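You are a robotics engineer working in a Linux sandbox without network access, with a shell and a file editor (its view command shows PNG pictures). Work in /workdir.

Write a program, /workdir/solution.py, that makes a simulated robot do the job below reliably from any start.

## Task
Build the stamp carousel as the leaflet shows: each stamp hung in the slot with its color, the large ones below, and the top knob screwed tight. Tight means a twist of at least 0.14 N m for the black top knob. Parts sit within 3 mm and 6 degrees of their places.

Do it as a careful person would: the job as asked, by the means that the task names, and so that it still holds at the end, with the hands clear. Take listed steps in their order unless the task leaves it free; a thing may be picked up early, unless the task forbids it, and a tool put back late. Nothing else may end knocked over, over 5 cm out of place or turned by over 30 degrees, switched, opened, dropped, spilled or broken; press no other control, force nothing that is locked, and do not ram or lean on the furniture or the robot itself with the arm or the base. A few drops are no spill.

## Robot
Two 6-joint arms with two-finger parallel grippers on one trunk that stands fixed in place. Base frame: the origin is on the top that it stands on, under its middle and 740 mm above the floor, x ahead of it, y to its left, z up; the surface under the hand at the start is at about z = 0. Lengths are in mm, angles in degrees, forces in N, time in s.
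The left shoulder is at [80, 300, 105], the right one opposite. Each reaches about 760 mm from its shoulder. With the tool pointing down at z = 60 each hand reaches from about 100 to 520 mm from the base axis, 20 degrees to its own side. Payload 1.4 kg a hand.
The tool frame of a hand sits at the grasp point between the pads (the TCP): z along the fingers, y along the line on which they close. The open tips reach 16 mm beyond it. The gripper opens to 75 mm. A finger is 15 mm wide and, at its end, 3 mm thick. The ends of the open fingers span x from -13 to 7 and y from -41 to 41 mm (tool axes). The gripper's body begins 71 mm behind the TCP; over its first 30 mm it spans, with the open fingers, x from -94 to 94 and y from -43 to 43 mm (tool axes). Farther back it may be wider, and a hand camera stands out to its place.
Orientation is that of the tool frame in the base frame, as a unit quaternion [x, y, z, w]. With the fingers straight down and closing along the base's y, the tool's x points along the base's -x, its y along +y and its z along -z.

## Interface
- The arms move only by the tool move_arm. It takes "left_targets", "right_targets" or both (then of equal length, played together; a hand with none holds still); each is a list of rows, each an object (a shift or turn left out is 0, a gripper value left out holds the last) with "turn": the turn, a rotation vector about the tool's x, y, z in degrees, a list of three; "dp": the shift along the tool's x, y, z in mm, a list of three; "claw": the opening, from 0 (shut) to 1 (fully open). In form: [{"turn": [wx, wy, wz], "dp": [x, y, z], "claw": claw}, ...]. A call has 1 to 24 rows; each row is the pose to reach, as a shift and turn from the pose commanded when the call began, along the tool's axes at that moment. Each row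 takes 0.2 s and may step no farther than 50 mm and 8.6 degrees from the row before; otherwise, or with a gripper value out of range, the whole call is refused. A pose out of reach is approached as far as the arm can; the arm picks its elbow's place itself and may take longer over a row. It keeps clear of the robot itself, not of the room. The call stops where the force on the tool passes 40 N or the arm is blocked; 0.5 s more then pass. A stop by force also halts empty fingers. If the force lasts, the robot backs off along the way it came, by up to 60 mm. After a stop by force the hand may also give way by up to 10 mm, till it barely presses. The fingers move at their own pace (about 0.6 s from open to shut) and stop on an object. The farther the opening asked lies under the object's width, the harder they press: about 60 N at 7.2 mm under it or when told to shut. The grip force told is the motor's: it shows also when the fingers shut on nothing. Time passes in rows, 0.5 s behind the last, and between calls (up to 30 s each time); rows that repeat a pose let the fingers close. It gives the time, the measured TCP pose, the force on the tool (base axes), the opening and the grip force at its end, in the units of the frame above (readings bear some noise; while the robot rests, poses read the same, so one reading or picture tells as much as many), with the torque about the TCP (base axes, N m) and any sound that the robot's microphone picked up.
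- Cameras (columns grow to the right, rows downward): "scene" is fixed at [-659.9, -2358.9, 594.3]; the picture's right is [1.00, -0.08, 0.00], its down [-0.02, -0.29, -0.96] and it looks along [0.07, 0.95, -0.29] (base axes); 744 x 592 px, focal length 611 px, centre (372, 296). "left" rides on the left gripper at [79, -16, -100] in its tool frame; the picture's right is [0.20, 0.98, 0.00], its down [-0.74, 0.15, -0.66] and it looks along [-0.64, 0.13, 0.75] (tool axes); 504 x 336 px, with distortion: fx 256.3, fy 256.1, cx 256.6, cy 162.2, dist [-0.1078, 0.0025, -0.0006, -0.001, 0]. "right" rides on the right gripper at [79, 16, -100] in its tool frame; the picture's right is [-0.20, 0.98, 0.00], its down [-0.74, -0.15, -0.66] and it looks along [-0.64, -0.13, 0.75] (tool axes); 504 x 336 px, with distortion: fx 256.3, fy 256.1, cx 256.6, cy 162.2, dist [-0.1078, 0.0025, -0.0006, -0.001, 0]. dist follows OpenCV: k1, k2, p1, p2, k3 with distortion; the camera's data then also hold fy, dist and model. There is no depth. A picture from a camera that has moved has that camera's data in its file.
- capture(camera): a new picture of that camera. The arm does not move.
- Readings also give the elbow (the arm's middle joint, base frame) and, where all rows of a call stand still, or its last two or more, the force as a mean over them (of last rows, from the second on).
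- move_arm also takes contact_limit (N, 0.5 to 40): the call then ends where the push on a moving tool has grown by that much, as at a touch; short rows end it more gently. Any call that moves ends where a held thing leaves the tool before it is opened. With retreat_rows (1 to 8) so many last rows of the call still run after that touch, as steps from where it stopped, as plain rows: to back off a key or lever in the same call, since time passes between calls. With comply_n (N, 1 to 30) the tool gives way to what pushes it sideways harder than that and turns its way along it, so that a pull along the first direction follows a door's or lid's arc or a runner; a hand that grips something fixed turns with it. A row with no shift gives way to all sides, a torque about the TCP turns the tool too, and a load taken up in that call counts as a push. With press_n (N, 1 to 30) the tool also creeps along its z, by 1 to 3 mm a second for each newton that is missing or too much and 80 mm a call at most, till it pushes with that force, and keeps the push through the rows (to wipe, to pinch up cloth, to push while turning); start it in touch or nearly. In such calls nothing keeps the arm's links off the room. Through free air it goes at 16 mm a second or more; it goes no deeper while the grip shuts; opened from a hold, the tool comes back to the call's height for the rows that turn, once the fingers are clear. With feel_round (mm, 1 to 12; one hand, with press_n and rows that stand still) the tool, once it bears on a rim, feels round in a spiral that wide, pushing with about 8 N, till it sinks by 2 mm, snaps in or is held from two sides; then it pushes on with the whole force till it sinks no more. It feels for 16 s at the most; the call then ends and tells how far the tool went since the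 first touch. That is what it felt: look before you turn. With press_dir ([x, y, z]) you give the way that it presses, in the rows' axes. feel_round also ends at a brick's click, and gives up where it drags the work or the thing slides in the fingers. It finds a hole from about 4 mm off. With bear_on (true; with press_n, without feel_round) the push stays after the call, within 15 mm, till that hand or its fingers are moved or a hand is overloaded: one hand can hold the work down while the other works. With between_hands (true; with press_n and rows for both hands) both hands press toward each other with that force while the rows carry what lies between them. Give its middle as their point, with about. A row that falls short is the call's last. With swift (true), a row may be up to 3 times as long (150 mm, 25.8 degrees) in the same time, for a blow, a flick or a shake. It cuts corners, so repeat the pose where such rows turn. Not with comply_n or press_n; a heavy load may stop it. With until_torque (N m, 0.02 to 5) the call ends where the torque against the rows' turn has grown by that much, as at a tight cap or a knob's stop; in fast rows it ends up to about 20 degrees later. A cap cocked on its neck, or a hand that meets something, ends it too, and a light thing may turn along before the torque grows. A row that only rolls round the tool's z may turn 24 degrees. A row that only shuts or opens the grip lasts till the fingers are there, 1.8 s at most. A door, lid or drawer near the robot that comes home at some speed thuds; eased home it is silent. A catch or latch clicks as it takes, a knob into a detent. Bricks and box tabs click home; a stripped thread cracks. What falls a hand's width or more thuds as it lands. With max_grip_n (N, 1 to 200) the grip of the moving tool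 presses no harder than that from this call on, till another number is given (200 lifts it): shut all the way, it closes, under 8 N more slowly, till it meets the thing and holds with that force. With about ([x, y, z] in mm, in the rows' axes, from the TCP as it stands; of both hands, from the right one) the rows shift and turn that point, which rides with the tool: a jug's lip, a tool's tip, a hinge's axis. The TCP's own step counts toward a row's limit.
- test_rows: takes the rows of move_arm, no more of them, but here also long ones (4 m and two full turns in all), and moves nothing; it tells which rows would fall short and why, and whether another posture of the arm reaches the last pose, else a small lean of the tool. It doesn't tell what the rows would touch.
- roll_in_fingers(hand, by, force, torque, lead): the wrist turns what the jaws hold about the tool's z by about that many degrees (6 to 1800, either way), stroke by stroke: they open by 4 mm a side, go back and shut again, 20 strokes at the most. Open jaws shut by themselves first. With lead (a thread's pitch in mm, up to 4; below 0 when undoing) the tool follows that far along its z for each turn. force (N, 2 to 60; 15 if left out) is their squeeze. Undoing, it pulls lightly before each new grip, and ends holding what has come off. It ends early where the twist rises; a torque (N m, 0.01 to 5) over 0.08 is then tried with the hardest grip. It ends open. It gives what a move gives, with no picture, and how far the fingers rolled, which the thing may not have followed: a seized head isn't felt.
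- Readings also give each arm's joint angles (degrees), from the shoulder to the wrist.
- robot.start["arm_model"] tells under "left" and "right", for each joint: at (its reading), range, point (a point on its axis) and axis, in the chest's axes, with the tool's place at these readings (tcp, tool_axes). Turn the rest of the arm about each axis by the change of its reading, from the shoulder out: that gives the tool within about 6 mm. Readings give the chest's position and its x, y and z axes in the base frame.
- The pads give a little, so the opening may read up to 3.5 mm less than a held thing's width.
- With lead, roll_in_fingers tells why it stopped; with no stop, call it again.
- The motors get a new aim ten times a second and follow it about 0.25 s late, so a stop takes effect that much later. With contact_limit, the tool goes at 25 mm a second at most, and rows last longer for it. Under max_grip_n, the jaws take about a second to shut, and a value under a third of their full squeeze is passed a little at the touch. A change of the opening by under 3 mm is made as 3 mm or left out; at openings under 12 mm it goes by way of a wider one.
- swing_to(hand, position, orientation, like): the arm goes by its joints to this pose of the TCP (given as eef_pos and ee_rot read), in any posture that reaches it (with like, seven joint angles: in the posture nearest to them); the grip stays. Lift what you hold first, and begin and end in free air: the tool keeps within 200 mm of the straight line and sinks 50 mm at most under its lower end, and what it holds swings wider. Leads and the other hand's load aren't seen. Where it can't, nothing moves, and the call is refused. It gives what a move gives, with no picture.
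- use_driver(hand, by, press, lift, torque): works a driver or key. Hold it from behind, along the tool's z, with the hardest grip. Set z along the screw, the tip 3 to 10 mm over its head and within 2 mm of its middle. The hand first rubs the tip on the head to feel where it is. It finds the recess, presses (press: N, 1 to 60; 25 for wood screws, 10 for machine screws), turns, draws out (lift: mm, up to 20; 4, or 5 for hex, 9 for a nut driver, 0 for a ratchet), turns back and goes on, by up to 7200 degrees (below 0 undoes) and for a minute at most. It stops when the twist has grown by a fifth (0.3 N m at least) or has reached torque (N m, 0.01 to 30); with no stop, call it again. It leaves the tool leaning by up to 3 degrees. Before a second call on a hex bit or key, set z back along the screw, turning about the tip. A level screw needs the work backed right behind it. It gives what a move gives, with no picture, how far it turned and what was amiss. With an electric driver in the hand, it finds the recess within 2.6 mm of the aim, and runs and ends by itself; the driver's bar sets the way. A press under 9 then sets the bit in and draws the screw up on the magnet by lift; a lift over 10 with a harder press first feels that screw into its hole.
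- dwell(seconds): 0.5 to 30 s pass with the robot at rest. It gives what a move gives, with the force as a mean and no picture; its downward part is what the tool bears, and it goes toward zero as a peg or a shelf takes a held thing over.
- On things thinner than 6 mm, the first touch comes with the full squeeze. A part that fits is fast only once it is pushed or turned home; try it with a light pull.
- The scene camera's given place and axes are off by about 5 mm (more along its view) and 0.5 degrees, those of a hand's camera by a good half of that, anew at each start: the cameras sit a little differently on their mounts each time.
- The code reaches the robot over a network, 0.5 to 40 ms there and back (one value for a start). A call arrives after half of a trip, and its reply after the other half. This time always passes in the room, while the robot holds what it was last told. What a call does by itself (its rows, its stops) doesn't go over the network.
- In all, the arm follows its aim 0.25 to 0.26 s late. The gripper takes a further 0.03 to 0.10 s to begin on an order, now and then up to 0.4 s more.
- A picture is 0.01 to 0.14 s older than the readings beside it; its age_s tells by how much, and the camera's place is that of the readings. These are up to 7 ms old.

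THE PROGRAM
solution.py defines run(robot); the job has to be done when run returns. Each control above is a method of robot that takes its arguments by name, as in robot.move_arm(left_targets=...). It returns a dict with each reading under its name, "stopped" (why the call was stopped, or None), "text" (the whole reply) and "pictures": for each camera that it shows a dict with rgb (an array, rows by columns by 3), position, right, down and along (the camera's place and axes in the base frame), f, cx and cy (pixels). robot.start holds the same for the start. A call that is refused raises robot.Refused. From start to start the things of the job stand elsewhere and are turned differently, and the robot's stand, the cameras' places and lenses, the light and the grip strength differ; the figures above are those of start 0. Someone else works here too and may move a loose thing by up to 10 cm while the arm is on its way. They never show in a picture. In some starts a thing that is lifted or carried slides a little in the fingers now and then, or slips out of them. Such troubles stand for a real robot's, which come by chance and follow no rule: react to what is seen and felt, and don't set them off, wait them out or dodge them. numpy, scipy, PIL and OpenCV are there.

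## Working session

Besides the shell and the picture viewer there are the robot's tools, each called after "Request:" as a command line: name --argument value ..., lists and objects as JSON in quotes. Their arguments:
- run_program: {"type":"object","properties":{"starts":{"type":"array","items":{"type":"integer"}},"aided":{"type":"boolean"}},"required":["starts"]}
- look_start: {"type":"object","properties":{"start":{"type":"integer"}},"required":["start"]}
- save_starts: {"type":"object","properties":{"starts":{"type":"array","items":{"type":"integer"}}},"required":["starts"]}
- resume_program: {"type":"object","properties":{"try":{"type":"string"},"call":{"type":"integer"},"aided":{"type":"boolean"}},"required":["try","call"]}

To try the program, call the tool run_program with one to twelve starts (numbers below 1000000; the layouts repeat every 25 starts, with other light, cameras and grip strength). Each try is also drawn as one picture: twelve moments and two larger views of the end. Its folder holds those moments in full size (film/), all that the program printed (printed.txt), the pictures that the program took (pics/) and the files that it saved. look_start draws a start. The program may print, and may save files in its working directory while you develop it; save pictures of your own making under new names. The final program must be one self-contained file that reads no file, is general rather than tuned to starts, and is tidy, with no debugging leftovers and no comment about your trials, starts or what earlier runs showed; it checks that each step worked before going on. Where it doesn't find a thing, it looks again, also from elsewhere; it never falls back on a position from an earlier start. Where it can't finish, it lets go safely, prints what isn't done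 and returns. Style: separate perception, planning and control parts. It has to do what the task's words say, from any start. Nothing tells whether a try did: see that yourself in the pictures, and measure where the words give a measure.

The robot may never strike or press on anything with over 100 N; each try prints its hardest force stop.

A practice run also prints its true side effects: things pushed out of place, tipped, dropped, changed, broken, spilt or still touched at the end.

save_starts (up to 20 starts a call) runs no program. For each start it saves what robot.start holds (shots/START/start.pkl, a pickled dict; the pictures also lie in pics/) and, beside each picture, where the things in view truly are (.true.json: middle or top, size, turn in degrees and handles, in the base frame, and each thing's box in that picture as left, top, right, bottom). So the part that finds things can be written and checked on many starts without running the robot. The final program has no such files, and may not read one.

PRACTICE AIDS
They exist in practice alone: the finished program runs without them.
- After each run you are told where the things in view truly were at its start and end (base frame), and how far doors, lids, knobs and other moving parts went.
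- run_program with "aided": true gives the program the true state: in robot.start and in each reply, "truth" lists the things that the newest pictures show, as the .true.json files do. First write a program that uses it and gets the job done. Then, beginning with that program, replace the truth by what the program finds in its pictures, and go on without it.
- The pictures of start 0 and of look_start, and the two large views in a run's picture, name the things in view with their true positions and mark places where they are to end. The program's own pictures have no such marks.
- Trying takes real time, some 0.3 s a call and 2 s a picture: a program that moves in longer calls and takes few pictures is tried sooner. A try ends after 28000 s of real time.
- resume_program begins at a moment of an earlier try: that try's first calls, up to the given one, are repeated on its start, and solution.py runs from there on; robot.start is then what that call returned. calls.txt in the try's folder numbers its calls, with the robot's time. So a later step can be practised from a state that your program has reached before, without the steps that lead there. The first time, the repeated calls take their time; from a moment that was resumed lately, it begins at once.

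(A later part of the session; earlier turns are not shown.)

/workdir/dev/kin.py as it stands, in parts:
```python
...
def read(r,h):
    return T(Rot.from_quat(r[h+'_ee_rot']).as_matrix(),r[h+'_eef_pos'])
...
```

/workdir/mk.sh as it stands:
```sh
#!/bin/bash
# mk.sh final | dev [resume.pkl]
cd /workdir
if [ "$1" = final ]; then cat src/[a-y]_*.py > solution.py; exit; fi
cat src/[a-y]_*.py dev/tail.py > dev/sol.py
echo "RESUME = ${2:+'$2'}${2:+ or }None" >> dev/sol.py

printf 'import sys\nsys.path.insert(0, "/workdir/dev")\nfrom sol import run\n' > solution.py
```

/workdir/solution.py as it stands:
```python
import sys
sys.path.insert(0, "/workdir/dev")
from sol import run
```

Request:
run_program --starts '[418,419,420,421,422,423,424,425]' --aided true

```text
start 418: the program ran to its end; ended at 1407 s after 601 calls; force stops 0; side effects: none; picture: runs/056_start418/film.png
truly, at the start (base frame, mm): long wooden sleeve middle [494.0, -18.0, 33.0], turned 83.0 degrees; large stamp wheel middle [446.0, 266.0, 15.0], turned -65.0 degrees; large red stamp middle [226.0, 216.0, 32.0], turned -119.0 degrees; large blue stamp middle [281.0, 469.0, 32.0], turned 15.0 degrees; large yellow stamp middle [139.0, 10.0, 32.0], turned 31.0 degrees; large purple stamp middle [447.0, 118.0, 32.0], turned -7.0 degrees; large green stamp middle [197.0, 380.0, 32.0], turned -59.0 degrees; large pink stamp middle [220.0, 128.0, 32.0], turned -105.0 degrees; large teal stamp middle [147.0, 156.0, 32.0], turned -119.0 degrees; large orange stamp middle [269.0, 373.0, 32.0], turned -60.0 degrees; short wooden sleeve middle [394.0, -92.0, 23.0], turned -11.0 degrees; small stamp wheel middle [420.0, -254.0, 15.0], turned -86.0 degrees; small black stamp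 middle [460.0, 31.0, 29.0], turned -150.0 degrees; small orange stamp middle [175.0, -227.0, 29.0], turned -6.0 degrees; small green stamp middle [156.0, -277.0, 29.0], turned -104.0 degrees; small blue stamp middle [334.0, -148.0, 29.0], turned 38.0 degrees
truly, at the end (base frame, mm): long wooden sleeve middle [335.0, 40.0, 51.0], turned 50.0 degrees; large stamp wheel middle [335.0, 40.0, 98.0], turned -104.0 degrees; large red stamp middle [226.0, 216.0, 32.0], turned -119.0 degrees; large blue stamp middle [281.0, 469.0, 32.0], turned 15.0 degrees; large yellow stamp middle [206.0, -168.0, 32.0], turned 1.0 degrees; large purple stamp middle [447.0, 118.0, 32.0], turned -7.0 degrees; large green stamp middle [261.0, 283.0, 16.0], turned -178.0 degrees; large pink stamp middle [299.0, 99.0, 74.0], turned -150.0 degrees; large teal stamp middle [268.0, 56.0, 73.0], turned -103.0 degrees; large orange stamp middle [276.0, 4.0, 74.0], turned -58.0 degrees; short wooden sleeve middle [394.0, -92.0, 23.0], turned -11.0 degrees; small stamp wheel middle [420.0, -254.0, 15.0], turned -86.0 degrees; small black stamp middle [460.0, 31.0, 29.0], turned -150.0 degrees; small orange stamp middle [175.0, -227.0, 29.0], turned -6.0 degrees; small green stamp middle [156.0, -277.0, 29.0], turned -104.0 degrees; small blue stamp middle [334.0, -148.0, 29.0], turned 38.0 degrees
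Trying again: dropped.
Trying again: the long sleeve is not where it was.
Trying again: dropped.
Trying again: stopped in row 6 (left hand): the held thing left the tool; the commanded pose is now the measured one.
Trying again: stopped in row 5 (left hand): the held thing left the tool; the commanded pose is now the measured one.
Trying again: the large pink stamp is not where it was.
Trying again: stopped in row 5 (left hand): the held thing left the tool; the commanded pose is now the measured one.
Trying again: dropped.
Trying again: the large teal stamp is not where it was.
Trying again: dropped.
Trying again: the large green stamp is not where it was.
calls 601 pics 147 clock 1406 real 1007 cpu 286

start 419: the program ran to its end; ended at 1572 s after 697 calls; force stops 0; side effects: sc large pink on the floor; picture: runs/056_start419/film.png
truly, at the start (base frame, mm): long wooden sleeve middle [458.0, 78.0, 33.0], turned 61.0 degrees; large stamp wheel middle [447.0, 285.0, 15.0], turned 174.0 degrees; large red stamp middle [442.0, 149.0, 32.0], turned 136.0 degrees; large blue stamp middle [348.0, 107.0, 32.0], turned 122.0 degrees; large yellow stamp middle [266.0, -157.0, 32.0], turned -5.0 degrees; large purple stamp middle [294.0, 123.0, 32.0], turned -82.0 degrees; large green stamp middle [280.0, 276.0, 32.0], turned 40.0 degrees; large teal stamp middle [391.0, 48.0, 32.0], turned -133.0 degrees; large orange stamp middle [207.0, 280.0, 32.0], turned 174.0 degrees; short wooden sleeve middle [132.0, -46.0, 23.0], turned -117.0 degrees; small stamp wheel middle [412.0, -345.0, 15.0], turned -71.0 degrees; small black stamp middle [226.0, -316.0, 29.0], turned 120.0 degrees; small green stamp middle [75.0, 81.0, 29.0], turned -120.0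 degrees; small red stamp middle [453.0, -79.0, 29.0], turned 97.0 degrees; small blue stamp middle [461.0, -31.0, 29.0], turned -51.0 degrees; small yellow stamp middle [379.0, -223.0, 29.0], turned 156.0 degrees
truly, at the end (base frame, mm): long wooden sleeve middle [335.0, -60.0, 51.0], turned 8.0 degrees; large stamp wheel middle [335.0, -60.0, 98.0], turned 48.0 degrees; large red stamp middle [382.0, -9.0, 75.0], turned 139.0 degrees; large blue stamp middle [331.0, 9.0, 74.0], turned -176.0 degrees; large yellow stamp middle [284.0, -15.0, 73.0], turned -132.0 degrees; large purple stamp middle [266.0, -64.0, 74.0], turned -86.0 degrees; large green stamp middle [289.0, -112.0, 76.0], turned -42.0 degrees; large pink stamp middle [-974.0, 444.0, -729.0], turned -93.0 degrees; large orange stamp middle [207.0, 280.0, 32.0], turned 174.0 degrees; short wooden sleeve middle [132.0, -46.0, 23.0], turned -117.0 degrees; small stamp wheel middle [412.0, -345.0, 15.0], turned -71.0 degrees; small black stamp middle [226.0, -316.0, 29.0], turned 120.0 degrees; small orange stamp middle [184.0, -126.0, 29.0], turned 26.0 degrees; small green stamp middle [75.0, 81.0, 29.0], turned -120.0 degrees; small red stamp middle [197.0, -10.0, 29.0], turned 69.0 degrees; small blue stamp middle [461.0, -31.0, 29.0], turned -51.0 degrees
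Trying again: dropped.
Trying again: the large yellow stamp is not where it was.
Trying again: dropped.
Trying again: dropped.
Trying again: dropped.
Trying again: dropped.
Trying again: the large pink stamp is not where it was.
Trying again: the large pink stamp was not found.
calls 697 pics 183 clock 1572 real 1072 cpu 292

start 420: the program ran to its end; ended at 1476 s after 694 calls; force stops 0; side effects: none; picture: runs/056_start420/film.png
truly, at the start (base frame, mm): long wooden sleeve middle [493.0, -46.0, 33.0], turned -76.0 degrees; large stamp wheel middle [421.0, 227.0, 15.0], turned -14.0 degrees; large red stamp middle [146.0, 296.0, 32.0], turned -74.0 degrees; large blue stamp middle [362.0, 399.0, 32.0], turned -59.0 degrees; large yellow stamp middle [272.0, 303.0, 32.0], turned -138.0 degrees; large purple stamp middle [230.0, 139.0, 32.0], turned -84.0 degrees; large pink stamp middle [376.0, 479.0, 32.0], turned -13.0 degrees; large teal stamp middle [185.0, 227.0, 32.0], turned 72.0 degrees; short wooden sleeve middle [440.0, -5.0, 23.0], turned 113.0 degrees; small stamp wheel middle [445.0, -218.0, 15.0], turned -76.0 degrees; small black stamp middle [199.0, -245.0, 29.0], turned 6.0 degrees; small orange stamp middle [157.0, 133.0, 29.0], turned 136.0 degrees; small green stamp middle [474.0, 86.0, 29.0], turned 127.0 degrees; small red stamp middle [224.0, 12.0, 29.0], turned 7.0 degrees; small yellow stamp middle [150.0, -53.0, 29.0], turned -97.0 degrees; brass collar middle [424.0, -71.0, 4.0], turned 32.0 degrees
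truly, at the end (base frame, mm): large stamp wheel middle [335.0, 40.0, 98.0], turned -11.0 degrees; large red stamp middle [124.0, 277.0, 11.0], turned -55.0 degrees; large blue stamp middle [393.0, 78.0, 75.0], turned 125.0 degrees; large yellow stamp middle [348.0, 108.0, 75.0], turned 170.0 degrees; large purple stamp middle [296.0, 98.0, 75.0], turned -146.0 degrees; large green stamp middle [177.0, 315.0, 32.0], turned 42.0 degrees; large pink stamp middle [278.0, 1.0, 75.0], turned -57.0 degrees; large teal stamp middle [322.0, -28.0, 75.0], turned -11.0 degrees; large orange stamp middle [120.0, 474.0, 16.0], turned -43.0 degrees; short wooden sleeve middle [270.0, 210.0, 23.0], turned 143.0 degrees; small stamp wheel middle [445.0, -218.0, 15.0], turned -76.0 degrees; small black stamp middle [199.0, -245.0, 29.0], turned 6.0 degrees; small orange stamp middle [157.0, 133.0, 29.0], turned 136.0 degrees; small green stamp middle [474.0, 86.0, 29.0], turned 127.0 degrees; small red stamp middle [224.0, 12.0, 29.0], turned 7.0 degrees; small yellow stamp middle [150.0, -53.0, 29.0], turned -97.0 degrees
Trying again: dropped.
Trying again: the long sleeve is not where it was.
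Trying again: dropped.
Trying again: dropped.
Trying again: dropped.
Trying again: dropped.
Trying again: dropped.
Trying again: the large red stamp was not found.
calls 694 pics 188 clock 1476 real 1072 cpu 295

start 421: the program ran to its end; ended at 1534 s after 644 calls; force stops 0; side effects: none; picture: runs/056_start421/film.png
truly, at the start (base frame, mm): long wooden sleeve middle [162.0, 76.0, 33.0], turned -43.0 degrees; large stamp wheel middle [450.0, 75.0, 15.0], turned -70.0 degrees; large red stamp middle [484.0, -98.0, 32.0], turned -23.0 degrees; large purple stamp middle [178.0, -5.0, 32.0], turned 88.0 degrees; large green stamp middle [304.0, 100.0, 32.0], turned -96.0 degrees; large pink stamp middle [400.0, 247.0, 32.0], turned -27.0 degrees; large teal stamp middle [349.0, -260.0, 32.0], turned 98.0 degrees; large orange stamp middle [190.0, 134.0, 32.0], turned -94.0 degrees; short wooden sleeve middle [238.0, -295.0, 23.0], turned -119.0 degrees; small stamp wheel middle [515.0, -464.0, 15.0], turned -94.0 degrees; small black stamp middle [205.0, -365.0, 29.0], turned -102.0 degrees; small orange stamp middle [311.0, -362.0, 29.0], turned -6.0 degrees; small red stamp middle [477.0, -166.0, 29.0], turned 10.0 degrees; small blue stamp middle [254.0, 47.0, 29.0], turned 7.0 degrees; small yellow stamp middle [299.0, -506.0, 29.0], turned -126.0 degrees; brass collar middle [247.0, 131.0, 4.0], turned -27.0 degrees
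truly, at the end (base frame, mm): long wooden sleeve middle [334.0, -160.0, 51.0], turned 26.0 degrees; large stamp wheel middle [335.0, -160.0, 98.0], turned -81.0 degrees; large red stamp middle [485.0, -98.0, 32.0], turned -23.0 degrees; large blue stamp middle [-55.0, 90.0, 5.0], turned 75.0 degrees; large purple stamp middle [376.0, -104.0, 73.0], turned 144.0 degrees; large green stamp middle [324.0, -92.0, 74.0], turned -170.0 degrees; large pink stamp middle [313.0, 215.0, 11.0], turned -19.0 degrees; large teal stamp middle [357.0, -208.0, 23.0], turned 82.0 degrees; large orange stamp middle [176.0, 150.0, 32.0], turned -122.0 degrees; short wooden sleeve middle [238.0, -295.0, 23.0], turned -119.0 degrees; small stamp wheel middle [515.0, -464.0, 15.0], turned -94.0 degrees; small black stamp middle [205.0, -365.0, 29.0], turned -102.0 degrees; small orange stamp middle [311.0, -362.0, 29.0], turned -6.0 degrees; small red stamp middle [477.0, -166.0, 29.0], turned 10.0 degrees; small blue stamp middle [254.0, 47.0, 29.0], turned 7.0 degrees; small yellow stamp middle [299.0, -506.0, 29.0], turned -126.0 degrees
Trying again: dropped.
Trying again: the long sleeve is not where it was.
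Trying again: stopped in row 6 (left hand): the held thing left the tool; the commanded pose is now the measured one.
Trying again: the large teal stamp was not found.
Trying again: dropped.
Trying again: dropped.
Trying again: stopped in row 5 (left hand): the held thing left the tool; the commanded pose is now the measured one.
Trying again: stopped in row 7 (left hand): the held thing left the tool; the commanded pose is now the measured one.
Trying again: the fingers did not get round the large pink stamp.
Trying again: the large pink stamp is not where it was.
Trying again: the large pink stamp is not where it was.
Trying again: dropped.
Trying again: dropped.
Trying again: the large blue stamp was not found.
calls 644 pics 178 clock 1534 real 1122 cpu 356

start 422: the program ran to its end; ended at 374 s after 172 calls; force stops 0; side effects: none; picture: runs/056_start422/film.png
truly, at the start (base frame, mm): long wooden sleeve middle [491.0, 51.0, 33.0], turned -157.0 degrees; large stamp wheel middle [450.0, 475.0, 15.0], turned -70.0 degrees; large red stamp middle [175.0, 524.0, 32.0], turned -144.0 degrees; large blue stamp middle [292.0, 466.0, 32.0], turned -36.0 degrees; large yellow stamp middle [286.0, 585.0, 32.0], turned -124.0 degrees; large purple stamp middle [217.0, 455.0, 32.0], turned -14.0 degrees; large green stamp middle [295.0, 359.0, 32.0], turned 84.0 degrees; large pink stamp middle [238.0, 526.0, 32.0], turned 14.0 degrees; large teal stamp middle [119.0, 644.0, 32.0], turned -140.0 degrees; large orange stamp middle [24.0, 443.0, 32.0], turned 106.0 degrees; short wooden sleeve middle [305.0, 118.0, 23.0], turned 164.0 degrees; small stamp wheel middle [363.0, -8.0, 15.0], turned 178.0 degrees; small black stamp middle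 [142.0, 171.0, 29.0], turned -150.0 degrees; small orange stamp middle [501.0, 285.0, 29.0], turned -116.0 degrees; small green stamp middle [154.0, 374.0, 29.0], turned 96.0 degrees; small red stamp middle [226.0, 17.0, 29.0], turned 106.0 degrees
truly, at the end (base frame, mm): long wooden sleeve middle [537.0, 5.0, 10.0], turned -138.0 degrees; large stamp wheel middle [450.0, 475.0, 15.0], turned -70.0 degrees; large red stamp middle [175.0, 524.0, 32.0], turned -144.0 degrees; large blue stamp middle [292.0, 466.0, 32.0], turned -36.0 degrees; large yellow stamp middle [286.0, 585.0, 32.0], turned -124.0 degrees; large purple stamp middle [217.0, 455.0, 32.0], turned -14.0 degrees; large green stamp middle [295.0, 359.0, 32.0], turned 84.0 degrees; large pink stamp middle [238.0, 526.0, 32.0], turned 14.0 degrees; large teal stamp middle [119.0, 644.0, 32.0], turned -140.0 degrees; large orange stamp middle [24.0, 443.0, 32.0], turned 106.0 degrees; small stamp wheel middle [243.0, 724.0, 15.0], turned -79.0 degrees; small orange stamp middle [501.0, 285.0, 29.0], turned -116.0 degrees; small green stamp middle [154.0, 374.0, 29.0], turned 96.0 degrees; small blue stamp middle [445.0, 263.0, 29.0], turned 71.0 degrees; brass collar middle [260.0, -35.0, 4.0], turned -92.0 degrees; black top knob middle [116.0, 427.0, 15.0], turned 90.0 degrees
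Trying again: dropped.
Trying again: no hand can do the next step.
Trying again: no hand can do the next step.
Stopping: the long sleeve could not be fitted.
Not done: small wheel not fitted, large wheel not fitted, long sleeve not fitted, small black stamp not fitted, short sleeve not fitted, collar not fitted, small red stamp not fitted, large purple stamp not fitted, large pink stamp not fitted, small green stamp not fitted, small blue stamp not fitted, large red stamp not fitted, large green stamp not fitted, large teal stamp not fitted, small yellow stamp not fitted, large blue stamp not fitted, knob not fitted, large yellow stamp not fitted, small orange stamp not fitted, large orange stamp not fitted, knob not tight.
VERDICT !long wooden sleeve [  87.  -470.   -40.5] !large stamp wheel [  0.   0. -83.] !short wooden sleeve [-145.  -357.  -112.5] !small stamp wheel [-207.  249. -158.] ?brass collar ?black top knob !small black stamp -161/510.1/bl0 !small red stamp 95/655.2/re0 !large purple stamp 56/163.9/pu6 !large pink stamp 129/148.0/pi5 !small green stamp 85/309.1/gr0 !small blue stamp 60/451.3/bl0 !large red stamp -29/209.3/re5 !large green stamp 154/123.6/gr6 !large teal stamp -25/301.6/te5 !small yellow stamp 70/91.2/ye4 !large blue stamp 34/88.3/bl6 !large yellow stamp -9/127.5/ye5 !small orange stamp -127/457.2/or0 !large orange stamp 176/357.2/or6
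calls 172 pics 52 clock 374 real 274 cpu 62

start 423: the program ran to its end; ended at 1325 s after 602 calls; force stops 0; side effects: sc large purple is still touched; picture: runs/056_start423/film.png
truly, at the start (base frame, mm): long wooden sleeve middle [325.0, -161.0, 33.0], turned -18.0 degrees; large stamp wheel middle [457.0, 261.0, 15.0], turned -84.0 degrees; large red stamp middle [110.0, 184.0, 32.0], turned -85.0 degrees; large blue stamp middle [356.0, 117.0, 32.0], turned 155.0 degrees; large yellow stamp middle [450.0, -81.0, 32.0], turned -155.0 degrees; large purple stamp middle [414.0, 422.0, 32.0], turned 74.0 degrees; large pink stamp middle [196.0, 376.0, 32.0], turned 35.0 degrees; large teal stamp middle [142.0, 43.0, 32.0], turned 125.0 degrees; large orange stamp middle [251.0, 344.0, 32.0], turned 94.0 degrees; small stamp wheel middle [447.0, -251.0, 15.0], turned -74.0 degrees; small black stamp middle [61.0, -68.0, 29.0], turned -130.0 degrees; small orange stamp middle [247.0, -140.0, 29.0], turned -107.0 degrees; small green stamp middle [327.0, -103.0, 29.0], turned 136.0 degrees; small red stamp middle [476.0, -2.0, 29.0], turned 100.0 degrees; small blue stamp middle [446.0, 55.0, 29.0], turned -3.0 degrees; small yellow stamp middle [219.0, -272.0, 29.0], turned -47.0 degrees
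truly, at the end (base frame, mm): large stamp wheel middle [335.0, -11.0, 98.0], turned 65.0 degrees; large red stamp middle [110.0, 184.0, 32.0], turned -85.0 degrees; large blue stamp middle [310.0, 55.0, 75.0], turned -160.0 degrees; large yellow stamp middle [450.0, -81.0, 32.0], turned -155.0 degrees; large purple stamp middle [415.0, 423.0, 107.0], turned 74.0 degrees; large green stamp middle [306.0, -74.0, 75.0], turned -26.0 degrees; large pink stamp middle [359.0, -76.0, 75.0], turned 20.0 degrees; large teal stamp middle [398.0, -39.0, 75.0], turned 64.0 degrees; large orange stamp middle [400.0, 12.0, 75.0], turned 110.0 degrees; short wooden sleeve middle [273.0, 107.0, 23.0], turned 10.0 degrees; small stamp wheel middle [450.0, -250.0, 15.0], turned -74.0 degrees; small black stamp middle [61.0, -68.0, 29.0], turned -130.0 degrees; small orange stamp middle [247.0, -140.0, 29.0], turned -107.0 degrees; small red stamp middle [476.0, -2.0, 29.0], turned 100.0 degrees; small yellow stamp middle [219.0, -272.0, 29.0], turned -47.0 degrees; green tab card middle [297.0, -446.0, 14.0], turned 0.0 degrees
Trying again: dropped.
Trying again: dropped.
Trying again: dropped.
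Trying again: the large pink stamp is not where it was.
Trying again: dropped.
Trying again: dropped.
calls 602 pics 141 clock 1325 real 903 cpu 196

start 424: the program ran to its end; ended at 1351 s after 602 calls; force stops 0; side effects: sc large blue is still touched; picture: runs/056_start424/film.png
truly, at the start (base frame, mm): long wooden sleeve middle [382.0, 246.0, 33.0], turned -86.0 degrees; large stamp wheel middle [394.0, 557.0, 15.0], turned -18.0 degrees; large red stamp middle [434.0, 393.0, 32.0], turned -128.0 degrees; large blue stamp middle [229.0, 484.0, 32.0], turned -66.0 degrees; large yellow stamp middle [470.0, 324.0, 32.0], turned 176.0 degrees; large green stamp middle [116.0, 714.0, 32.0], turned 110.0 degrees; large pink stamp middle [104.0, 488.0, 32.0], turned -68.0 degrees; large teal stamp middle [226.0, 540.0, 32.0], turned -162.0 degrees; large orange stamp middle [226.0, 693.0, 32.0], turned 104.0 degrees; short wooden sleeve middle [231.0, 139.0, 23.0], turned 125.0 degrees; small stamp wheel middle [433.0, 64.0, 15.0], turned -20.0 degrees; small black stamp middle [253.0, 84.0, 29.0], turned -24.0 degrees; small orange stamp middle [176.0, 114.0, 29.0], turned -105.0 degrees; small green stamp middle [216.0, 386.0, 29.0], turned -35.0 degrees; small red stamp middle [362.0, 199.0, 29.0], turned 129.0 degrees; small blue stamp middle [203.0, -11.0, 29.0], turned -32.0 degrees
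truly, at the end (base frame, mm): long wooden sleeve middle [335.0, 340.0, 51.0], turned -77.0 degrees; large stamp wheel middle [335.0, 340.0, 98.0], turned 64.0 degrees; large red stamp middle [369.0, 381.0, 24.0], turned -86.0 degrees; large blue stamp middle [194.0, 423.0, 86.0], turned -61.0 degrees; large yellow stamp middle [272.0, 369.0, 75.0], turned -116.0 degrees; large green stamp middle [270.0, 649.0, 32.0], turned -51.0 degrees; large pink stamp middle [358.0, 274.0, 75.0], turned 20.0 degrees; large teal stamp middle [397.0, 311.0, 75.0], turned 65.0 degrees; large orange stamp middle [400.0, 363.0, 75.0], turned 109.0 degrees; short wooden sleeve middle [231.0, 139.0, 23.0], turned 125.0 degrees; small stamp wheel middle [433.0, 64.0, 15.0], turned -20.0 degrees; small black stamp middle [253.0, 84.0, 29.0], turned -24.0 degrees; small orange stamp middle [176.0, 114.0, 29.0], turned -105.0 degrees; small green stamp middle [194.0, 332.0, 9.0], turned -41.0 degrees; small red stamp middle [362.0, 199.0, 29.0], turned 129.0 degrees; small blue stamp middle [203.0, -11.0, 29.0], turned -32.0 degrees
Trying again: dropped.
Trying again: the long sleeve is not where it was.
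Trying again: dropped.
Trying again: no hand can do the next step.
Trying again: dropped.
Trying again: dropped.
Trying again: the large teal stamp is not where it was.
Trying again: dropped.
Trying again: dropped.
calls 602 pics 154 clock 1351 real 969 cpu 249

start 425: the program ran to its end; ended at 382 s after 195 calls; force stops 0; side effects: none; picture: runs/056_start425/film.png
truly, at the start (base frame, mm): long wooden sleeve middle [277.0, -287.0, 33.0], turned -9.0 degrees; large stamp wheel middle [438.0, 73.0, 15.0], turned -72.0 degrees; large yellow stamp middle [213.0, 30.0, 32.0], turned 156.0 degrees; large purple stamp middle [283.0, 103.0, 32.0], turned -103.0 degrees; large green stamp middle [375.0, 272.0, 32.0], turned -136.0 degrees; large pink stamp middle [245.0, 157.0, 32.0], turned -7.0 degrees; large orange stamp middle [161.0, 132.0, 32.0], turned -164.0 degrees; short wooden sleeve middle [456.0, -121.0, 23.0], turned 109.0 degrees; small stamp wheel middle [419.0, -390.0, 15.0], turned 91.0 degrees; small black stamp middle [218.0, -483.0, 29.0], turned -131.0 degrees; small orange stamp middle [378.0, -497.0, 29.0], turned -32.0 degrees; small red stamp middle [228.0, -353.0, 29.0], turned -9.0 degrees; small blue stamp middle [469.0, -272.0, 29.0], turned 21.0 degrees; small yellow stamp middle [181.0, -372.0, 29.0], turned 177.0 degrees; brass collar middle [115.0, -22.0, 4.0], turned -42.0 degrees; black top knob middle [324.0, -280.0, 15.0], turned -4.0 degrees
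truly, at the end (base frame, mm): long wooden sleeve middle [307.0, -256.0, 10.0], turned -40.0 degrees; large stamp wheel middle [438.0, 73.0, 15.0], turned -72.0 degrees; large red stamp middle [288.0, -59.0, 32.0], turned 160.0 degrees; large blue stamp middle [84.0, 126.0, 32.0], turned -72.0 degrees; large yellow stamp middle [213.0, 30.0, 32.0], turned 156.0 degrees; large purple stamp middle [283.0, 103.0, 32.0], turned -103.0 degrees; large green stamp middle [375.0, 272.0, 32.0], turned -136.0 degrees; large pink stamp middle [245.0, 157.0, 32.0], turned -7.0 degrees; large teal stamp middle [219.0, -104.0, 32.0], turned 171.0 degrees; large orange stamp middle [161.0, 132.0, 32.0], turned -164.0 degrees; short wooden sleeve middle [456.0, -121.0, 23.0], turned 109.0 degrees; small stamp wheel middle [419.0, -390.0, 15.0], turned 91.0 degrees; small black stamp middle [218.0, -483.0, 29.0], turned -131.0 degrees; small orange stamp middle [378.0, -497.0, 29.0], turned -32.0 degrees; small green stamp middle [330.0, -470.0, 29.0], turned 129.0 degrees; small red stamp middle [285.0, -485.0, 29.0], turned -20.0 degrees
Trying again: dropped.
Trying again: no hand can do the next step.
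Trying again: no hand can do the next step.
Stopping: the long sleeve could not be fitted.
Not done: large wheel not fitted, small wheel not fitted, knob not fitted, short sleeve not fitted, collar not fitted, long sleeve not fitted, large purple stamp not fitted, large teal stamp not fitted, small green stamp not fitted, small red stamp not fitted, large orange stamp not fitted, small orange stamp not fitted, small blue stamp not fitted, large blue stamp not fitted, large red stamp not fitted, large yellow stamp not fitted, small black stamp not fitted, large green stamp not fitted, small yellow stamp not fitted, large pink stamp not fitted, knob not tight.
VERDICT !long wooden sleeve [-131.  -329.   -40.5] !large stamp wheel [  0.   0. -83.] !short wooden sleeve [  18.  -194.  -112.5] !small stamp wheel [ -19. -463. -158.] !brass collar [-323.  -95. -188.] !black top knob [-114.  -353.  -196.5] !large purple stamp 14/87.9/pu5 !large teal stamp -117/211.6/te6 !small green stamp -172/67.7/gr2 !small red stamp 39/112.3/re2 !large orange stamp -47/213.2/or5 !small orange stamp -33/62.6/or3 !small blue stamp -160/76.2/bl0 !large blue stamp 45/287.9/bl5 !large red stamp -173/129.8/re7 !large yellow stamp -132/159.1/ye6 !small black stamp -72/169.5/bl2 !large green stamp 26/138.7/gr4 !small yellow stamp -64/186.7/ye1 !large pink stamp 110/140.5/pi5
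calls 195 pics 56 clock 382 real 282 cpu 59
```

```bash
cd /workdir/runs; for s in 418 421; do echo == $s; grep -E "DROP|FORCE|OBLIQUE|TROUBLE|TAKE|TABLE|refind|width|STOP|release|SEARCH" 056_start$s/trace.txt | cut -c1-170 | head -90; done
```

```text
== 418
[95 p34 212s] TAKE right long sleeve cost 0.8 tilt 60 way 0 ang 0.0 [489.  -22.7   0. ]
[103 p35 232s]   width 20.3
[106 p36 239s] DROP long sleeve
[106 p36 239s]   release at [155.4 -76.9  77.7]
[107 p36 240s]   TROUBLE dropped
[107 p36 240s] FORCE ((-24, 24), (0,))
[107 p36 240s] SEARCH long sleeve
[115 p39 254s]   refind long sleeve (220, 0.7) False [0. 0.] 0 label 0.0 lean 0 90
[125 p42 282s]   refind long sleeve (220, 0.7) True [-0.7  3.2] 56 label 0.0 lean 90 90
[125 p42 282s] TAKE right long sleeve cost 19.0 tilt 118 way 0 ang 0.0 [484.8 -36.3  11. ]
[136 p43 313s]   width 19.6
[138 p44 316s] OBLIQUE TAKEN True -0.40728847529777734 {'name': 'long wooden sleeve', 'centre': [515.0, -13.0, 77.0], 'size': [22.0, 22.0, 65.0], 'yaw': 151.0, 'tilt': 87
[138 p44 316s] TABLE right long sleeve cost 11.5 tilt 118 way 0 ang 0.0 [ 103.4 -109.3   11. ]
[143 p45 328s]   release at [-227.5 -148.9   11.9]
[146 p46 332s]   refind long sleeve (125, 0.66) True [ -0.9 -21.8] 24 label 0.0 lean 90 90
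[147 p46 335s]   TROUBLE the long sleeve is not where it was
[147 p46 335s] TAKE right long sleeve cost 11.5 tilt 90 way 0 ang 0.0 [ 102.  -133.4   11. ]
[154 p47 354s]   width 19.8
[156 p48 356s] OBLIQUE TAKEN False -0.010511083546691844 {'name': 'long wooden sleeve', 'centre': [144.0, -129.0, 84.0], 'size': [22.0, 22.0, 65.0], 'yaw': 92.0, 'tilt': 
[172 p50 400s]   release at [-2.  -0.7 86.8]
[175 p51 404s] TAKE left large wheel cost 3.4 tilt 46 way 0 ang 0.0 [443.4 262.    0. ]
[184 p52 422s]   width 21.9
[198 p55 452s]   release at [-0.4  1.8 96. ]
[207 p58 463s] TAKE left large pink stamp cost 0.3 tilt 25 way 0 ang 0.0 [216.3 127.    0. ]
[214 p59 476s]   width 21.9
[217 p60 482s] DROP large pink stamp
[217 p60 482s]   release at [-105.    67.    79.6]
[218 p60 483s]   TROUBLE dropped
[218 p60 483s] FORCE ((-12, 12), (-9, 9))
[218 p60 483s] SEARCH large pink stamp
[227 p63 502s]   refind large pink stamp (220, 0.7) False [0. 0.] 0 label 9.5 lean 0 89
[239 p66 534s]   refind large pink stamp (220, 0.7) False [0. 0.] 0 label 9.5 lean 0 89
[241 p67 547s]   refind large pink stamp (240, 0.66) False [0. 0.] 0 label 9.5 lean 0 89
[245 p68 561s]   refind large pink stamp (240, 0.66) True [ 23.1 -56.5] 92 label 0.0 lean 88 89
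[245 p68 561s] TAKE left large pink stamp cost 18.3 tilt 75 way 2 ang 0.0 [248.1  47.9  10.1]
[252 p69 586s]   width 22.0
[253 p69 588s]    STOP stopped in row 6 (left hand): the held thing left the tool; the commanded pose is now the measured one
[254 p69 589s]   release at [-98.3 -16.8  65.5]
[256 p69 591s]   TROUBLE stopped in row 6 (left hand): the held thing left the tool; the commanded pose is now the measured one
[256 p69 591s] FORCE ((0,), (-17, 17))
[256 p69 591s] SEARCH large pink stamp
[266 p72 616s]   refind large pink stamp (220, 0.7) False [0. 0.] 0 label 0.0 lean 88 89
[277 p75 651s]   refind large pink stamp (220, 0.7) False [0. 0.] 0 label 0.0 lean 88 89
[280 p76 666s]   refind large pink stamp (240, 0.66) True [ 19.5 -10.8] -18 label 0.0 lean 88 89
[280 p76 666s] TAKE left knob cost 4.9 tilt 12 way 0 ang 0.0 [218.9 -67.9   0. ]
[289 p77 691s]   width 28.5
[291 p78 693s] TABLE left knob cost 4.5 tilt 12 way 0 ang 0.0 [350.  297.6   0. ]
[297 p79 705s]   release at [ 20.3 260.5  -0.8]
[301 p80 710s] TAKE left large pink stamp cost 14.3 tilt 59 way 4 ang 0.0 [251.   10.7  10.1]
[309 p81 732s]   width 21.5
[311 p82 734s] OBLIQUE TAKEN False 0.018608009888735563 {'name': 'large pink stamp', 'centre': [227.0, -28.0, 42.0], 'size': [38.0, 23.0, 64.0], 'yaw': 144.0, 'tilt': 89,
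[311 p82 734s] TABLE left large pink stamp cost 5.5 tilt 59 way 0 ang 0.0 [365.  522.6   0. ]
[317 p83 751s]   release at [ 36.7 485.6   0.7]
[321 p84 756s] TAKE left large pink stamp cost 0.2 tilt 25 way 0 ang 0.0 [366.7 523.2   0. ]
[328 p85 768s]   width 21.7
[329 p85 771s]    STOP stopped in row 5 (left hand): the held thing left the tool; the commanded pose is now the measured one
[330 p85 772s]   release at [ 37.3 487.7  62.2]
[332 p85 774s]   TROUBLE stopped in row 5 (left hand): the held thing left the tool; the commanded pose is now the measured one
[332 p85 774s] FORCE ((0,), (-17, 17))
[332 p85 774s] SEARCH large pink stamp
[341 p88 793s]   refind large pink stamp (220, 0.7) True [13.4 22. ] -178 label 0.0 lean 88 89
[341 p88 793s] TAKE left large pink stamp cost 16.4 tilt 104 way 1 ang 0.0 [380.6 547.3  10.1]
[345 p89 815s]   refind large pink stamp (125, 0.66) True [-52.6   4.8] -4 label 0.0 lean 88 89
[345 p89 815s]   TROUBLE the large pink stamp is not where it was
[345 p89 815s] TAKE left large pink stamp cost 19.0 tilt 104 way 0 ang 0.0 [328.  552.   10.1]
[352 p90 834s]   width 21.5
[353 p90 836s]    STOP stopped in row 5 (left hand): the held thing left the tool; the commanded pose is now the measured one
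[354 p90 836s]   release at [  0.4 516.4  82.7]
[356 p90 838s]   TROUBLE stopped in row 5 (left hand): the held thing left the tool; the commanded pose is now the measured one
[356 p90 838s] FORCE ((-24, 24), (0,))
[356 p90 838s] SEARCH large pink stamp
[364 p93 852s]   refind large pink stamp (220, 0.7) True [ 6.  22.6] -11 label 0.0 lean 88 89
[364 p93 852s] TAKE left large pink stamp cost 16.9 tilt 126 way 0 ang 0.0 [336.4 576.7  10.1]
[372 p94 882s]   width 24.3
[374 p95 884s] OBLIQUE TAKEN True -0.4072554837384803 {'name': 'large pink stamp', 'centre': [360.0, 603.0, 86.0], 'size': [38.0, 23.0, 64.0], 'yaw': -43.0, 'tilt': 89, '
[374 p95 884s] TABLE left large pink stamp cost 10.7 tilt 127 way 0 ang 0.0 [110.2 -81.6  10.1]
[380 p96 903s]   release at [-217.4 -118.    10.6]
[384 p97 908s] TAKE right large pink stamp cost 6.2 tilt 58 way 0 ang 0.0 [112.6 -80.3  10.1]
[393 p98 929s]   width 22.0
[395 p99 931s] OBLIQUE TAKEN False 0.014614988083241602 {'name': 'large pink stamp', 'centre': [147.0, -96.0, 84.0], 'size': [38.0, 23.0, 64.0], 'yaw': -120.0, 'tilt': 88
[395 p99 931s] TABLE right large pink stamp cost 6.8 tilt 62 way 0 ang 0.0 [185.  -17.5   0. ]
[400 p100 944s]   release at [-142.5  -54.4    0.5]
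[404 p101 949s] TAKE right large teal stamp cost 0.8 tilt 25 way 0 ang 0.0 [143.6 155.    0. ]
[411 p102 962s]   width 21.7
[414 p103 970s] DROP large teal stamp
[414 p103 970s]   release at [-211.3  113.7   74.3]
[415 p103 970s]   TROUBLE dropped
[415 p103 970s] FORCE ((0,), (-17, 17))
[415 p103 970s] SEARCH large teal stamp
[424 p106 986s]   refind large teal stamp (220, 0.7) False [0. 0.] 0 label 4.7 lean 0 89
== 421
[97 p33 215s] TAKE left long sleeve cost 0.8 tilt 60 way 0 ang 0.0 [162.1  74.3   0. ]
[104 p34 232s]   width 21.2
[108 p35 240s] DROP long sleeve
[108 p35 240s]   release at [-182.6  225.5   79.9]
[109 p35 241s]   TROUBLE dropped
[109 p35 241s] FORCE ((-12, 12), (-9, 9))
[109 p35 241s] SEARCH long sleeve
[116 p38 253s]   refind long sleeve (220, 0.7) True [60.9 45.5] -121 label 0.0 lean 90 90
[116 p38 253s] TAKE left long sleeve cost 17.0 tilt 88 way 0 ang 0.0 [211.8 108.1  11. ]
[124 p39 282s]   width 20.0
[126 p40 284s] OBLIQUE TAKEN True -0.20810963169474334 {'name': 'long wooden sleeve', 'centre': [187.0, 89.0, 86.0], 'size': [22.0, 22.0, 65.0], 'yaw': -38.0, 'tilt': 90,
[126 p40 284s] TABLE left long sleeve cost 11.3 tilt 88 way 0 ang 0.0 [246.7 389.4  11. ]
[128 p41 292s]   refind large orange stamp (125, 0.7) True [-14.8  16.1] -29 label 0.4 lean 0 0
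[131 p41 299s]   release at [-87.4 551.6  11.5]
[134 p42 303s]   refind long sleeve (125, 0.66) True [-8.8 -4.5] 11 label 0.0 lean 90 90
[135 p42 305s]   TROUBLE the long sleeve is not where it was
[135 p42 305s] TAKE left long sleeve cost 7.7 tilt 56 way 0 ang 0.0 [236.9 384.9  11. ]
[142 p43 317s]   width 20.0
[144 p44 318s] OBLIQUE TAKEN False 0.001451615695799382 {'name': 'long wooden sleeve', 'centre': [251.0, 358.0, 85.0], 'size': [22.0, 22.0, 65.0], 'yaw': 34.0, 'tilt': 90
[144 p44 318s] TABLE left long sleeve cost 5.1 tilt 54 way 0 ang 0.0 [140.  -97.2   0. ]
[149 p45 330s]   release at [-191.6   63.8    0.5]
[153 p46 335s] TAKE left long sleeve cost 0.5 tilt 60 way 0 ang 0.0 [141.6 -98.4   0. ]
[160 p47 346s]   width 20.0
[180 p50 394s]   release at [ 1.   1.8 18.9]
[183 p51 398s] TAKE left large teal stamp cost 4.7 tilt 60 way 0 ang 0.0 [ 346.2 -262.9    0. ]
[190 p52 414s]   width 21.5
[191 p52 416s]    STOP stopped in row 6 (left hand): the held thing left the tool; the commanded pose is now the measured one
[192 p52 417s]   release at [  15.1 -101.    81.6]
[194 p52 419s]   TROUBLE stopped in row 6 (left hand): the held thing left the tool; the commanded pose is now the measured one
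[194 p52 419s] FORCE ((-24, 24), (-9, 9))
[194 p52 419s] SEARCH large teal stamp
[203 p55 435s]   refind large teal stamp (220, 0.7) False [0. 0.] 0 label 2.1 lean 0 82
[213 p58 461s]   refind large teal stamp (220, 0.7) False [0. 0.] 0 label 2.1 lean 0 82
[218 p59 480s]   refind large teal stamp (240, 0.66) False [0. 0.] 0 label 2.1 lean 0 82
[220 p60 486s]   refind large teal stamp (240, 0.66) False [0. 0.] 0 label 2.1 lean 0 82
[222 p61 493s]   refind large teal stamp (240, 0.66) False [0. 0.] 0 label 2.1 lean 0 82
[224 p62 502s]   refind large teal stamp (240, 0.66) False [0. 0.] 0 label 2.1 lean 0 82
[226 p63 512s]   refind large teal stamp (240, 0.66) False [0. 0.] 0 label 2.1 lean 0 82
[228 p64 518s]   refind large teal stamp (240, 0.66) False [0. 0.] 0 label 2.1 lean 0 82
[230 p65 526s]   refind large teal stamp (240, 0.66) False [0. 0.] 0 label 2.1 lean 0 82
[290 p87 657s]   refind large teal stamp (500, 0.66) False [0. 0.] 0 label 2.1 lean 0 82
[290 p87 657s]   TROUBLE the large teal stamp was not found
[290 p87 657s] TAKE right large wheel cost 3.0 tilt 46 way 0 ang 0.0 [450.   71.8   0. ]
[297 p88 700s]   width 22.0
[311 p91 731s]   release at [ -1.5  -0.6 110.6]
[318 p93 739s] TAKE right large green stamp cost 0.2 tilt 25 way 0 ang 0.0 [303.9  97.6   0. ]
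[325 p94 753s]   width 22.0
[327 p95 755s] DROP large green stamp
[327 p95 755s]   release at [-27.9 260.9  75.3]
[328 p95 756s]   TROUBLE dropped
[328 p95 756s] FORCE ((0,), (-17, 17))
[328 p95 756s] SEARCH large green stamp
[338 p98 780s]   refind large green stamp (220, 0.7) True [ 0.1 -0.9] -174 label 0.0 lean 0 0
[340 p99 791s] TAKE left large green stamp cost 0.2 tilt 25 way 0 ang 0.0 [305.   97.8   0. ]
[347 p100 803s]   width 22.0
[355 p103 819s]   release at [-11.8  68.5  44. ]
[360 p104 826s] TAKE left large pink stamp cost 0.4 tilt 25 way 0 ang 0.0 [401.3 243.6   0. ]
[368 p105 842s]   width 21.5
[371 p106 849s] DROP large pink stamp
[371 p106 849s]   release at [ 62.8 381.6  76.4]
[372 p106 850s]   TROUBLE dropped
[372 p106 850s] FORCE ((-12, 12), (-9, 9))
[372 p106 850s] SEARCH large pink stamp
[380 p109 866s]   refind large pink stamp (220, 0.7) True [ 69.4 -25.5] 164 label 0.0 lean 100 101
[380 p109 866s] TAKE left large pink stamp cost 17.8 tilt 116 way 0 ang 0.0 [465.1 193.9  20.7]
[387 p110 895s]   width 22.6
[388 p110 897s]    STOP stopped in row 5 (left hand): the held thing left the tool; the commanded pose is now the measured one
[389 p110 898s]   release at [130.8 356.   88.1]
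[391 p110 900s]   TROUBLE stopped in row 5 (left hand): the held thing left the tool; the commanded pose is now the measured one
[391 p110 900s] FORCE ((-24, 24), (0,))
[391 p110 900s] SEARCH large pink stamp
[400 p113 921s]   refind large pink stamp (220, 0.7) True [12.2 -6.1] 0 label 0.0 lean 100 101
[400 p113 921s] TAKE left large pink stamp cost 18.2 tilt 115 way 0 ang 0.0 [475.8 187.8  20.7]
[408 p114 952s]   width 24.1
[409 p114 955s]    STOP stopped in row 7 (left hand): the held thing left the tool; the commanded pose is now the measured one
[410 p114 955s]   release at [147.3 350.2  95.2]
[412 p114 958s]   TROUBLE stopped in row 7 (left hand): the held thing left the tool; the commanded pose is now the measured one
[412 p114 958s] FORCE ((-24, 24), (-9, 9))
[412 p114 958s] SEARCH large pink stamp
[420 p117 972s]   refind large pink stamp (220, 0.7) True [77.7 -6.4] -54 label 0.0 lean 88 89
[420 p117 972s] TAKE left large pink stamp cost 18.3 tilt 125 way 0 ang 0.0 [558.  181.5  10.1]
[429 p118 1010s]   width 24.1
[431 p119 1011s] OBLIQUE TAKEN True -0.4014335633812577 {'name': 'large pink stamp', 'centre': [587.0, 177.0, 87.0], 'size': [38.0, 23.0, 64.0], 'yaw': -106.0, 'tilt': 89
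[431 p119 1011s] TABLE left large pink stamp cost 10.7 tilt 126 way 0 ang 0.0 [354.2 112.6  10.1]
[436 p120 1028s]   release at [ 21.6 273.   11. ]
[440 p121 1033s] TAKE right large pink stamp cost 6.4 tilt 58 way 0 ang 0.0 [354.5 110.8  10.1]
[450 p122 1055s]   TROUBLE the fingers did not get round the large pink stamp
[450 p122 1055s] TAKE right large pink stamp cost 7.5 tilt 58 way 0 ang 0.0 [354.5 110.8  10.1]
[454 p123 1060s]   refind large pink stamp (125, 0.66) False [0. 0.] 0 label 0.0 lean 88 89
[454 p123 1060s]   TROUBLE the large pink stamp is not where it was
```

```bash
cd /workdir/runs; grep -n "large pink" 056_start419/trace.txt | cut -c1-220 | sed -n 2,14p; awk '/DROP large pink/{f=1} f{print; n++} n>22{exit}' 056_start419/trace.txt | cut -c1-200; echo; awk '/DROP large blue/{f=1} f{print; n++} n>6{exit}' 056_start421/trace.txt | cut -c1-200;  awk '/DROP large red/{f=1} f{print; n++} n>30{exit}' 056_start420/trace.txt | cut -c1-200
```

```text
71:[210 p61 445s] READ_LABEL large pink stamp
250:[522 p132 1081s] TAKE right large pink stamp cost 1.9 tilt 33 way 0 ang 0.0 [ 39.9 126.2   0. ]
254:[535 p134 1110s] DROP large pink stamp
258:[536 p134 1111s] SEARCH large pink stamp
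260:[547 p137 1138s]   refind large pink stamp (220, 0.7) False [0. 0.] 0 label 7.9 lean 0 89
261:[560 p140 1176s]   refind large pink stamp (220, 0.7) False [0. 0.] 0 label 7.9 lean 0 89
263:[565 p141 1197s]   refind large pink stamp (240, 0.66) False [0. 0.] 0 label 7.9 lean 0 89
265:[570 p142 1213s]   refind large pink stamp (240, 0.66) False [0. 0.] 0 label 7.9 lean 0 89
267:[573 p143 1226s]   refind large pink stamp (240, 0.66) False [0. 0.] 0 label 7.9 lean 0 89
269:[575 p144 1234s]   refind large pink stamp (240, 0.66) False [0. 0.] 0 label 7.9 lean 0 89
271:[580 p145 1253s]   refind large pink stamp (240, 0.66) True [-72.2 -24.1] -88 label 0.0 lean 0 89
272:[580 p145 1253s] READ_LABEL large pink stamp
275:[582 p146 1262s]   refind large pink stamp (125, 0.66) False [0. 0.] 0 label 0.0 lean 0 89
[535 p134 1110s] DROP large pink stamp
[535 p134 1110s]   release at [-328.2  197.6   72.2]
[536 p134 1111s]   TROUBLE dropped
[536 p134 1111s] FORCE ((-24, 24), (-9, 9))
[536 p134 1111s] SEARCH large pink stamp
[537 p134 1113s]    SOUND {'heard': 'thud'}
[547 p137 1138s]   refind large pink stamp (220, 0.7) False [0. 0.] 0 label 7.9 lean 0 89
[560 p140 1176s]   refind large pink stamp (220, 0.7) False [0. 0.] 0 label 7.9 lean 0 89
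[560 p140 1176s]   close look [ 26.8 137.9  20. ]
[565 p141 1197s]   refind large pink stamp (240, 0.66) False [0. 0.] 0 label 7.9 lean 0 89
[565 p141 1197s]   close look [ 26.8 137.9  20. ]
[570 p142 1213s]   refind large pink stamp (240, 0.66) False [0. 0.] 0 label 7.9 lean 0 89
[570 p142 1213s]   close look [136.8 137.9  20. ]
[573 p143 1226s]   refind large pink stamp (240, 0.66) False [0. 0.] 0 label 7.9 lean 0 89
[573 p143 1226s]   close look [ 60.8 242.6  20. ]
[575 p144 1234s]   refind large pink stamp (240, 0.66) False [0. 0.] 0 label 7.9 lean 0 89
[575 p144 1234s]   close look [-62.2 202.6  20. ]
[580 p145 1253s]   refind large pink stamp (240, 0.66) True [-72.2 -24.1] -88 label 0.0 lean 0 89
[580 p145 1253s] READ_LABEL large pink stamp
[580 p145 1253s]   close look [-45.4 113.9  12. ]
[582 p146 1262s]   seen sup 0.42 n 115 x10 False label 0.0
[582 p146 1262s]   refind large pink stamp (125, 0.66) False [0. 0.] 0 label 0.0 lean 0 89
[582 p146 1262s]   TROUBLE the large pink stamp is not where it was

[541 p144 1268s] DROP large blue stamp
[541 p144 1268s]   release at [-281.4  320.4   77.1]
[542 p144 1269s]   TROUBLE dropped
[542 p144 1269s] FORCE ((-24, 24), (-9, 9))
[542 p144 1269s] SEARCH large blue stamp
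[552 p147 1291s]   refind large blue stamp (220, 0.7) False [0. 0.] 0 label 7.9 lean 0 109
[564 p150 1325s]   refind large blue stamp (220, 0.7) False [0. 0.] 0 label 7.9 lean 0 109
[598 p153 1232s] DROP large red stamp
[598 p153 1232s]   release at [-134.4  367.5   79.6]
[599 p153 1232s]   TROUBLE dropped
[599 p153 1232s] FORCE ((-24, 24), (-9, 9))
[599 p153 1232s] SEARCH large red stamp
[606 p156 1242s]   refind large orange stamp (125, 0.7) True [-32.5  34.5] 176 label 0.0 lean 100 101
[606 p156 1242s]   refind large red stamp (220, 0.7) False [0. 0.] 0 label 4.4 lean 0 89
[617 p159 1280s]   refind large red stamp (220, 0.7) False [0. 0.] 0 label 4.4 lean 0 89
[617 p159 1280s]   close look [188.  402.6  20. ]
[621 p160 1296s]   refind large red stamp (240, 0.66) False [0. 0.] 0 label 4.4 lean 0 89
[621 p160 1296s]   close look [188.  402.6  20. ]
[623 p161 1303s]   refind large red stamp (240, 0.66) False [0. 0.] 0 label 4.4 lean 0 89
[623 p161 1303s]   close look [298.  402.6  20. ]
[625 p162 1311s]   refind large red stamp (240, 0.66) False [0. 0.] 0 label 4.4 lean 0 89
[625 p162 1311s]   close look [222.  507.2  20. ]
[627 p163 1319s]   refind large red stamp (240, 0.66) False [0. 0.] 0 label 4.4 lean 0 89
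[627 p163 1319s]   close look [ 99.  467.2  20. ]
[629 p164 1328s]   refind large red stamp (240, 0.66) False [0. 0.] 0 label 4.4 lean 0 89
[629 p164 1328s]   close look [ 99.  337.9  20. ]
[633 p165 1340s]   refind large red stamp (240, 0.66) False [0. 0.] 0 label 4.4 lean 0 89
[633 p165 1340s]   close look [222.  297.9  20. ]
[637 p166 1353s]   refind large red stamp (240, 0.66) False [0. 0.] 0 label 4.4 lean 0 89
[694 p188 1476s] round 35 ['left', 'right'] [('large wheel', array([323. ,  34.5])), ('small wheel', array([ 429.9, -224.4])), ('foot', array([322.4,  34.9])), ('knob', array([ 286. , -137.4])), ('lar
[694 p188 1476s]   refind large red stamp (500, 0.66) False [0. 0.] 0 label 4.4 lean 0 89
[694 p188 1476s]   TROUBLE the large red stamp was not found
```

```bash
cd /workdir; mv dev/EXP dev/EXP.oblique; mv dev/DROP dev/DROP.off2; rm dev/UNTIL; ./mk.sh final; python3 -m pyflakes solution.py 2>&1 | head; python3 -c "import ast;ast.parse(open('solution.py').read())"; awk 'length>125' solution.py | wc -l; grep -n "^#\|  # " solution.py | grep -v "====" | cut -c1-150; cp solution.py /tmp/solution_057.py; cp -r src /tmp/src_057
```

```text
python3.13: No module named pyflakes
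2
13:# Geometry. Lengths are in mm, angles in degrees; poses are 4 x 4 matrices (or stacks).
119:# The arms. Joints are counted so that both arms are alike, each in the frame of its base.
130:# A finger, layer by layer in the tool's frame: z, its least x and its thickness.
267:# The kit. A part's frame is on its axis, in its underside, with z up.
397:# How far to the left of the post the neighbouring work ends.
399:# The leaflet: what goes on the post, in order, at which height, and which stamps a wheel carries.
438:# Perception: pictures, outlines and fitting a shape to a picture
645:# Perception: one map of the table and the errors of both arms, from all that was seen
732:# Perception: searching pictures for parts and reading their colors
907:# Perception: what is known of the parts, kept up to date with every picture
1249:# Planning: free space, routes and places to look from
1444:# Planning: which hand takes which part, how, and where it takes it
1496:# Straight ways up from the table: their slant, their rise and their cost.
1499:# At its slot, a stamp is led from that far out and up (hover) by the mouth to over the end.
1501:# A stamp that leads the wheel round bears on it lightly, so that the others do not rattle.
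1924:# Control: moving a soft arm precisely
2107:# Control: what the hands can do. Each skill checks its result and raises Trouble otherwise.
2511:# The job
```

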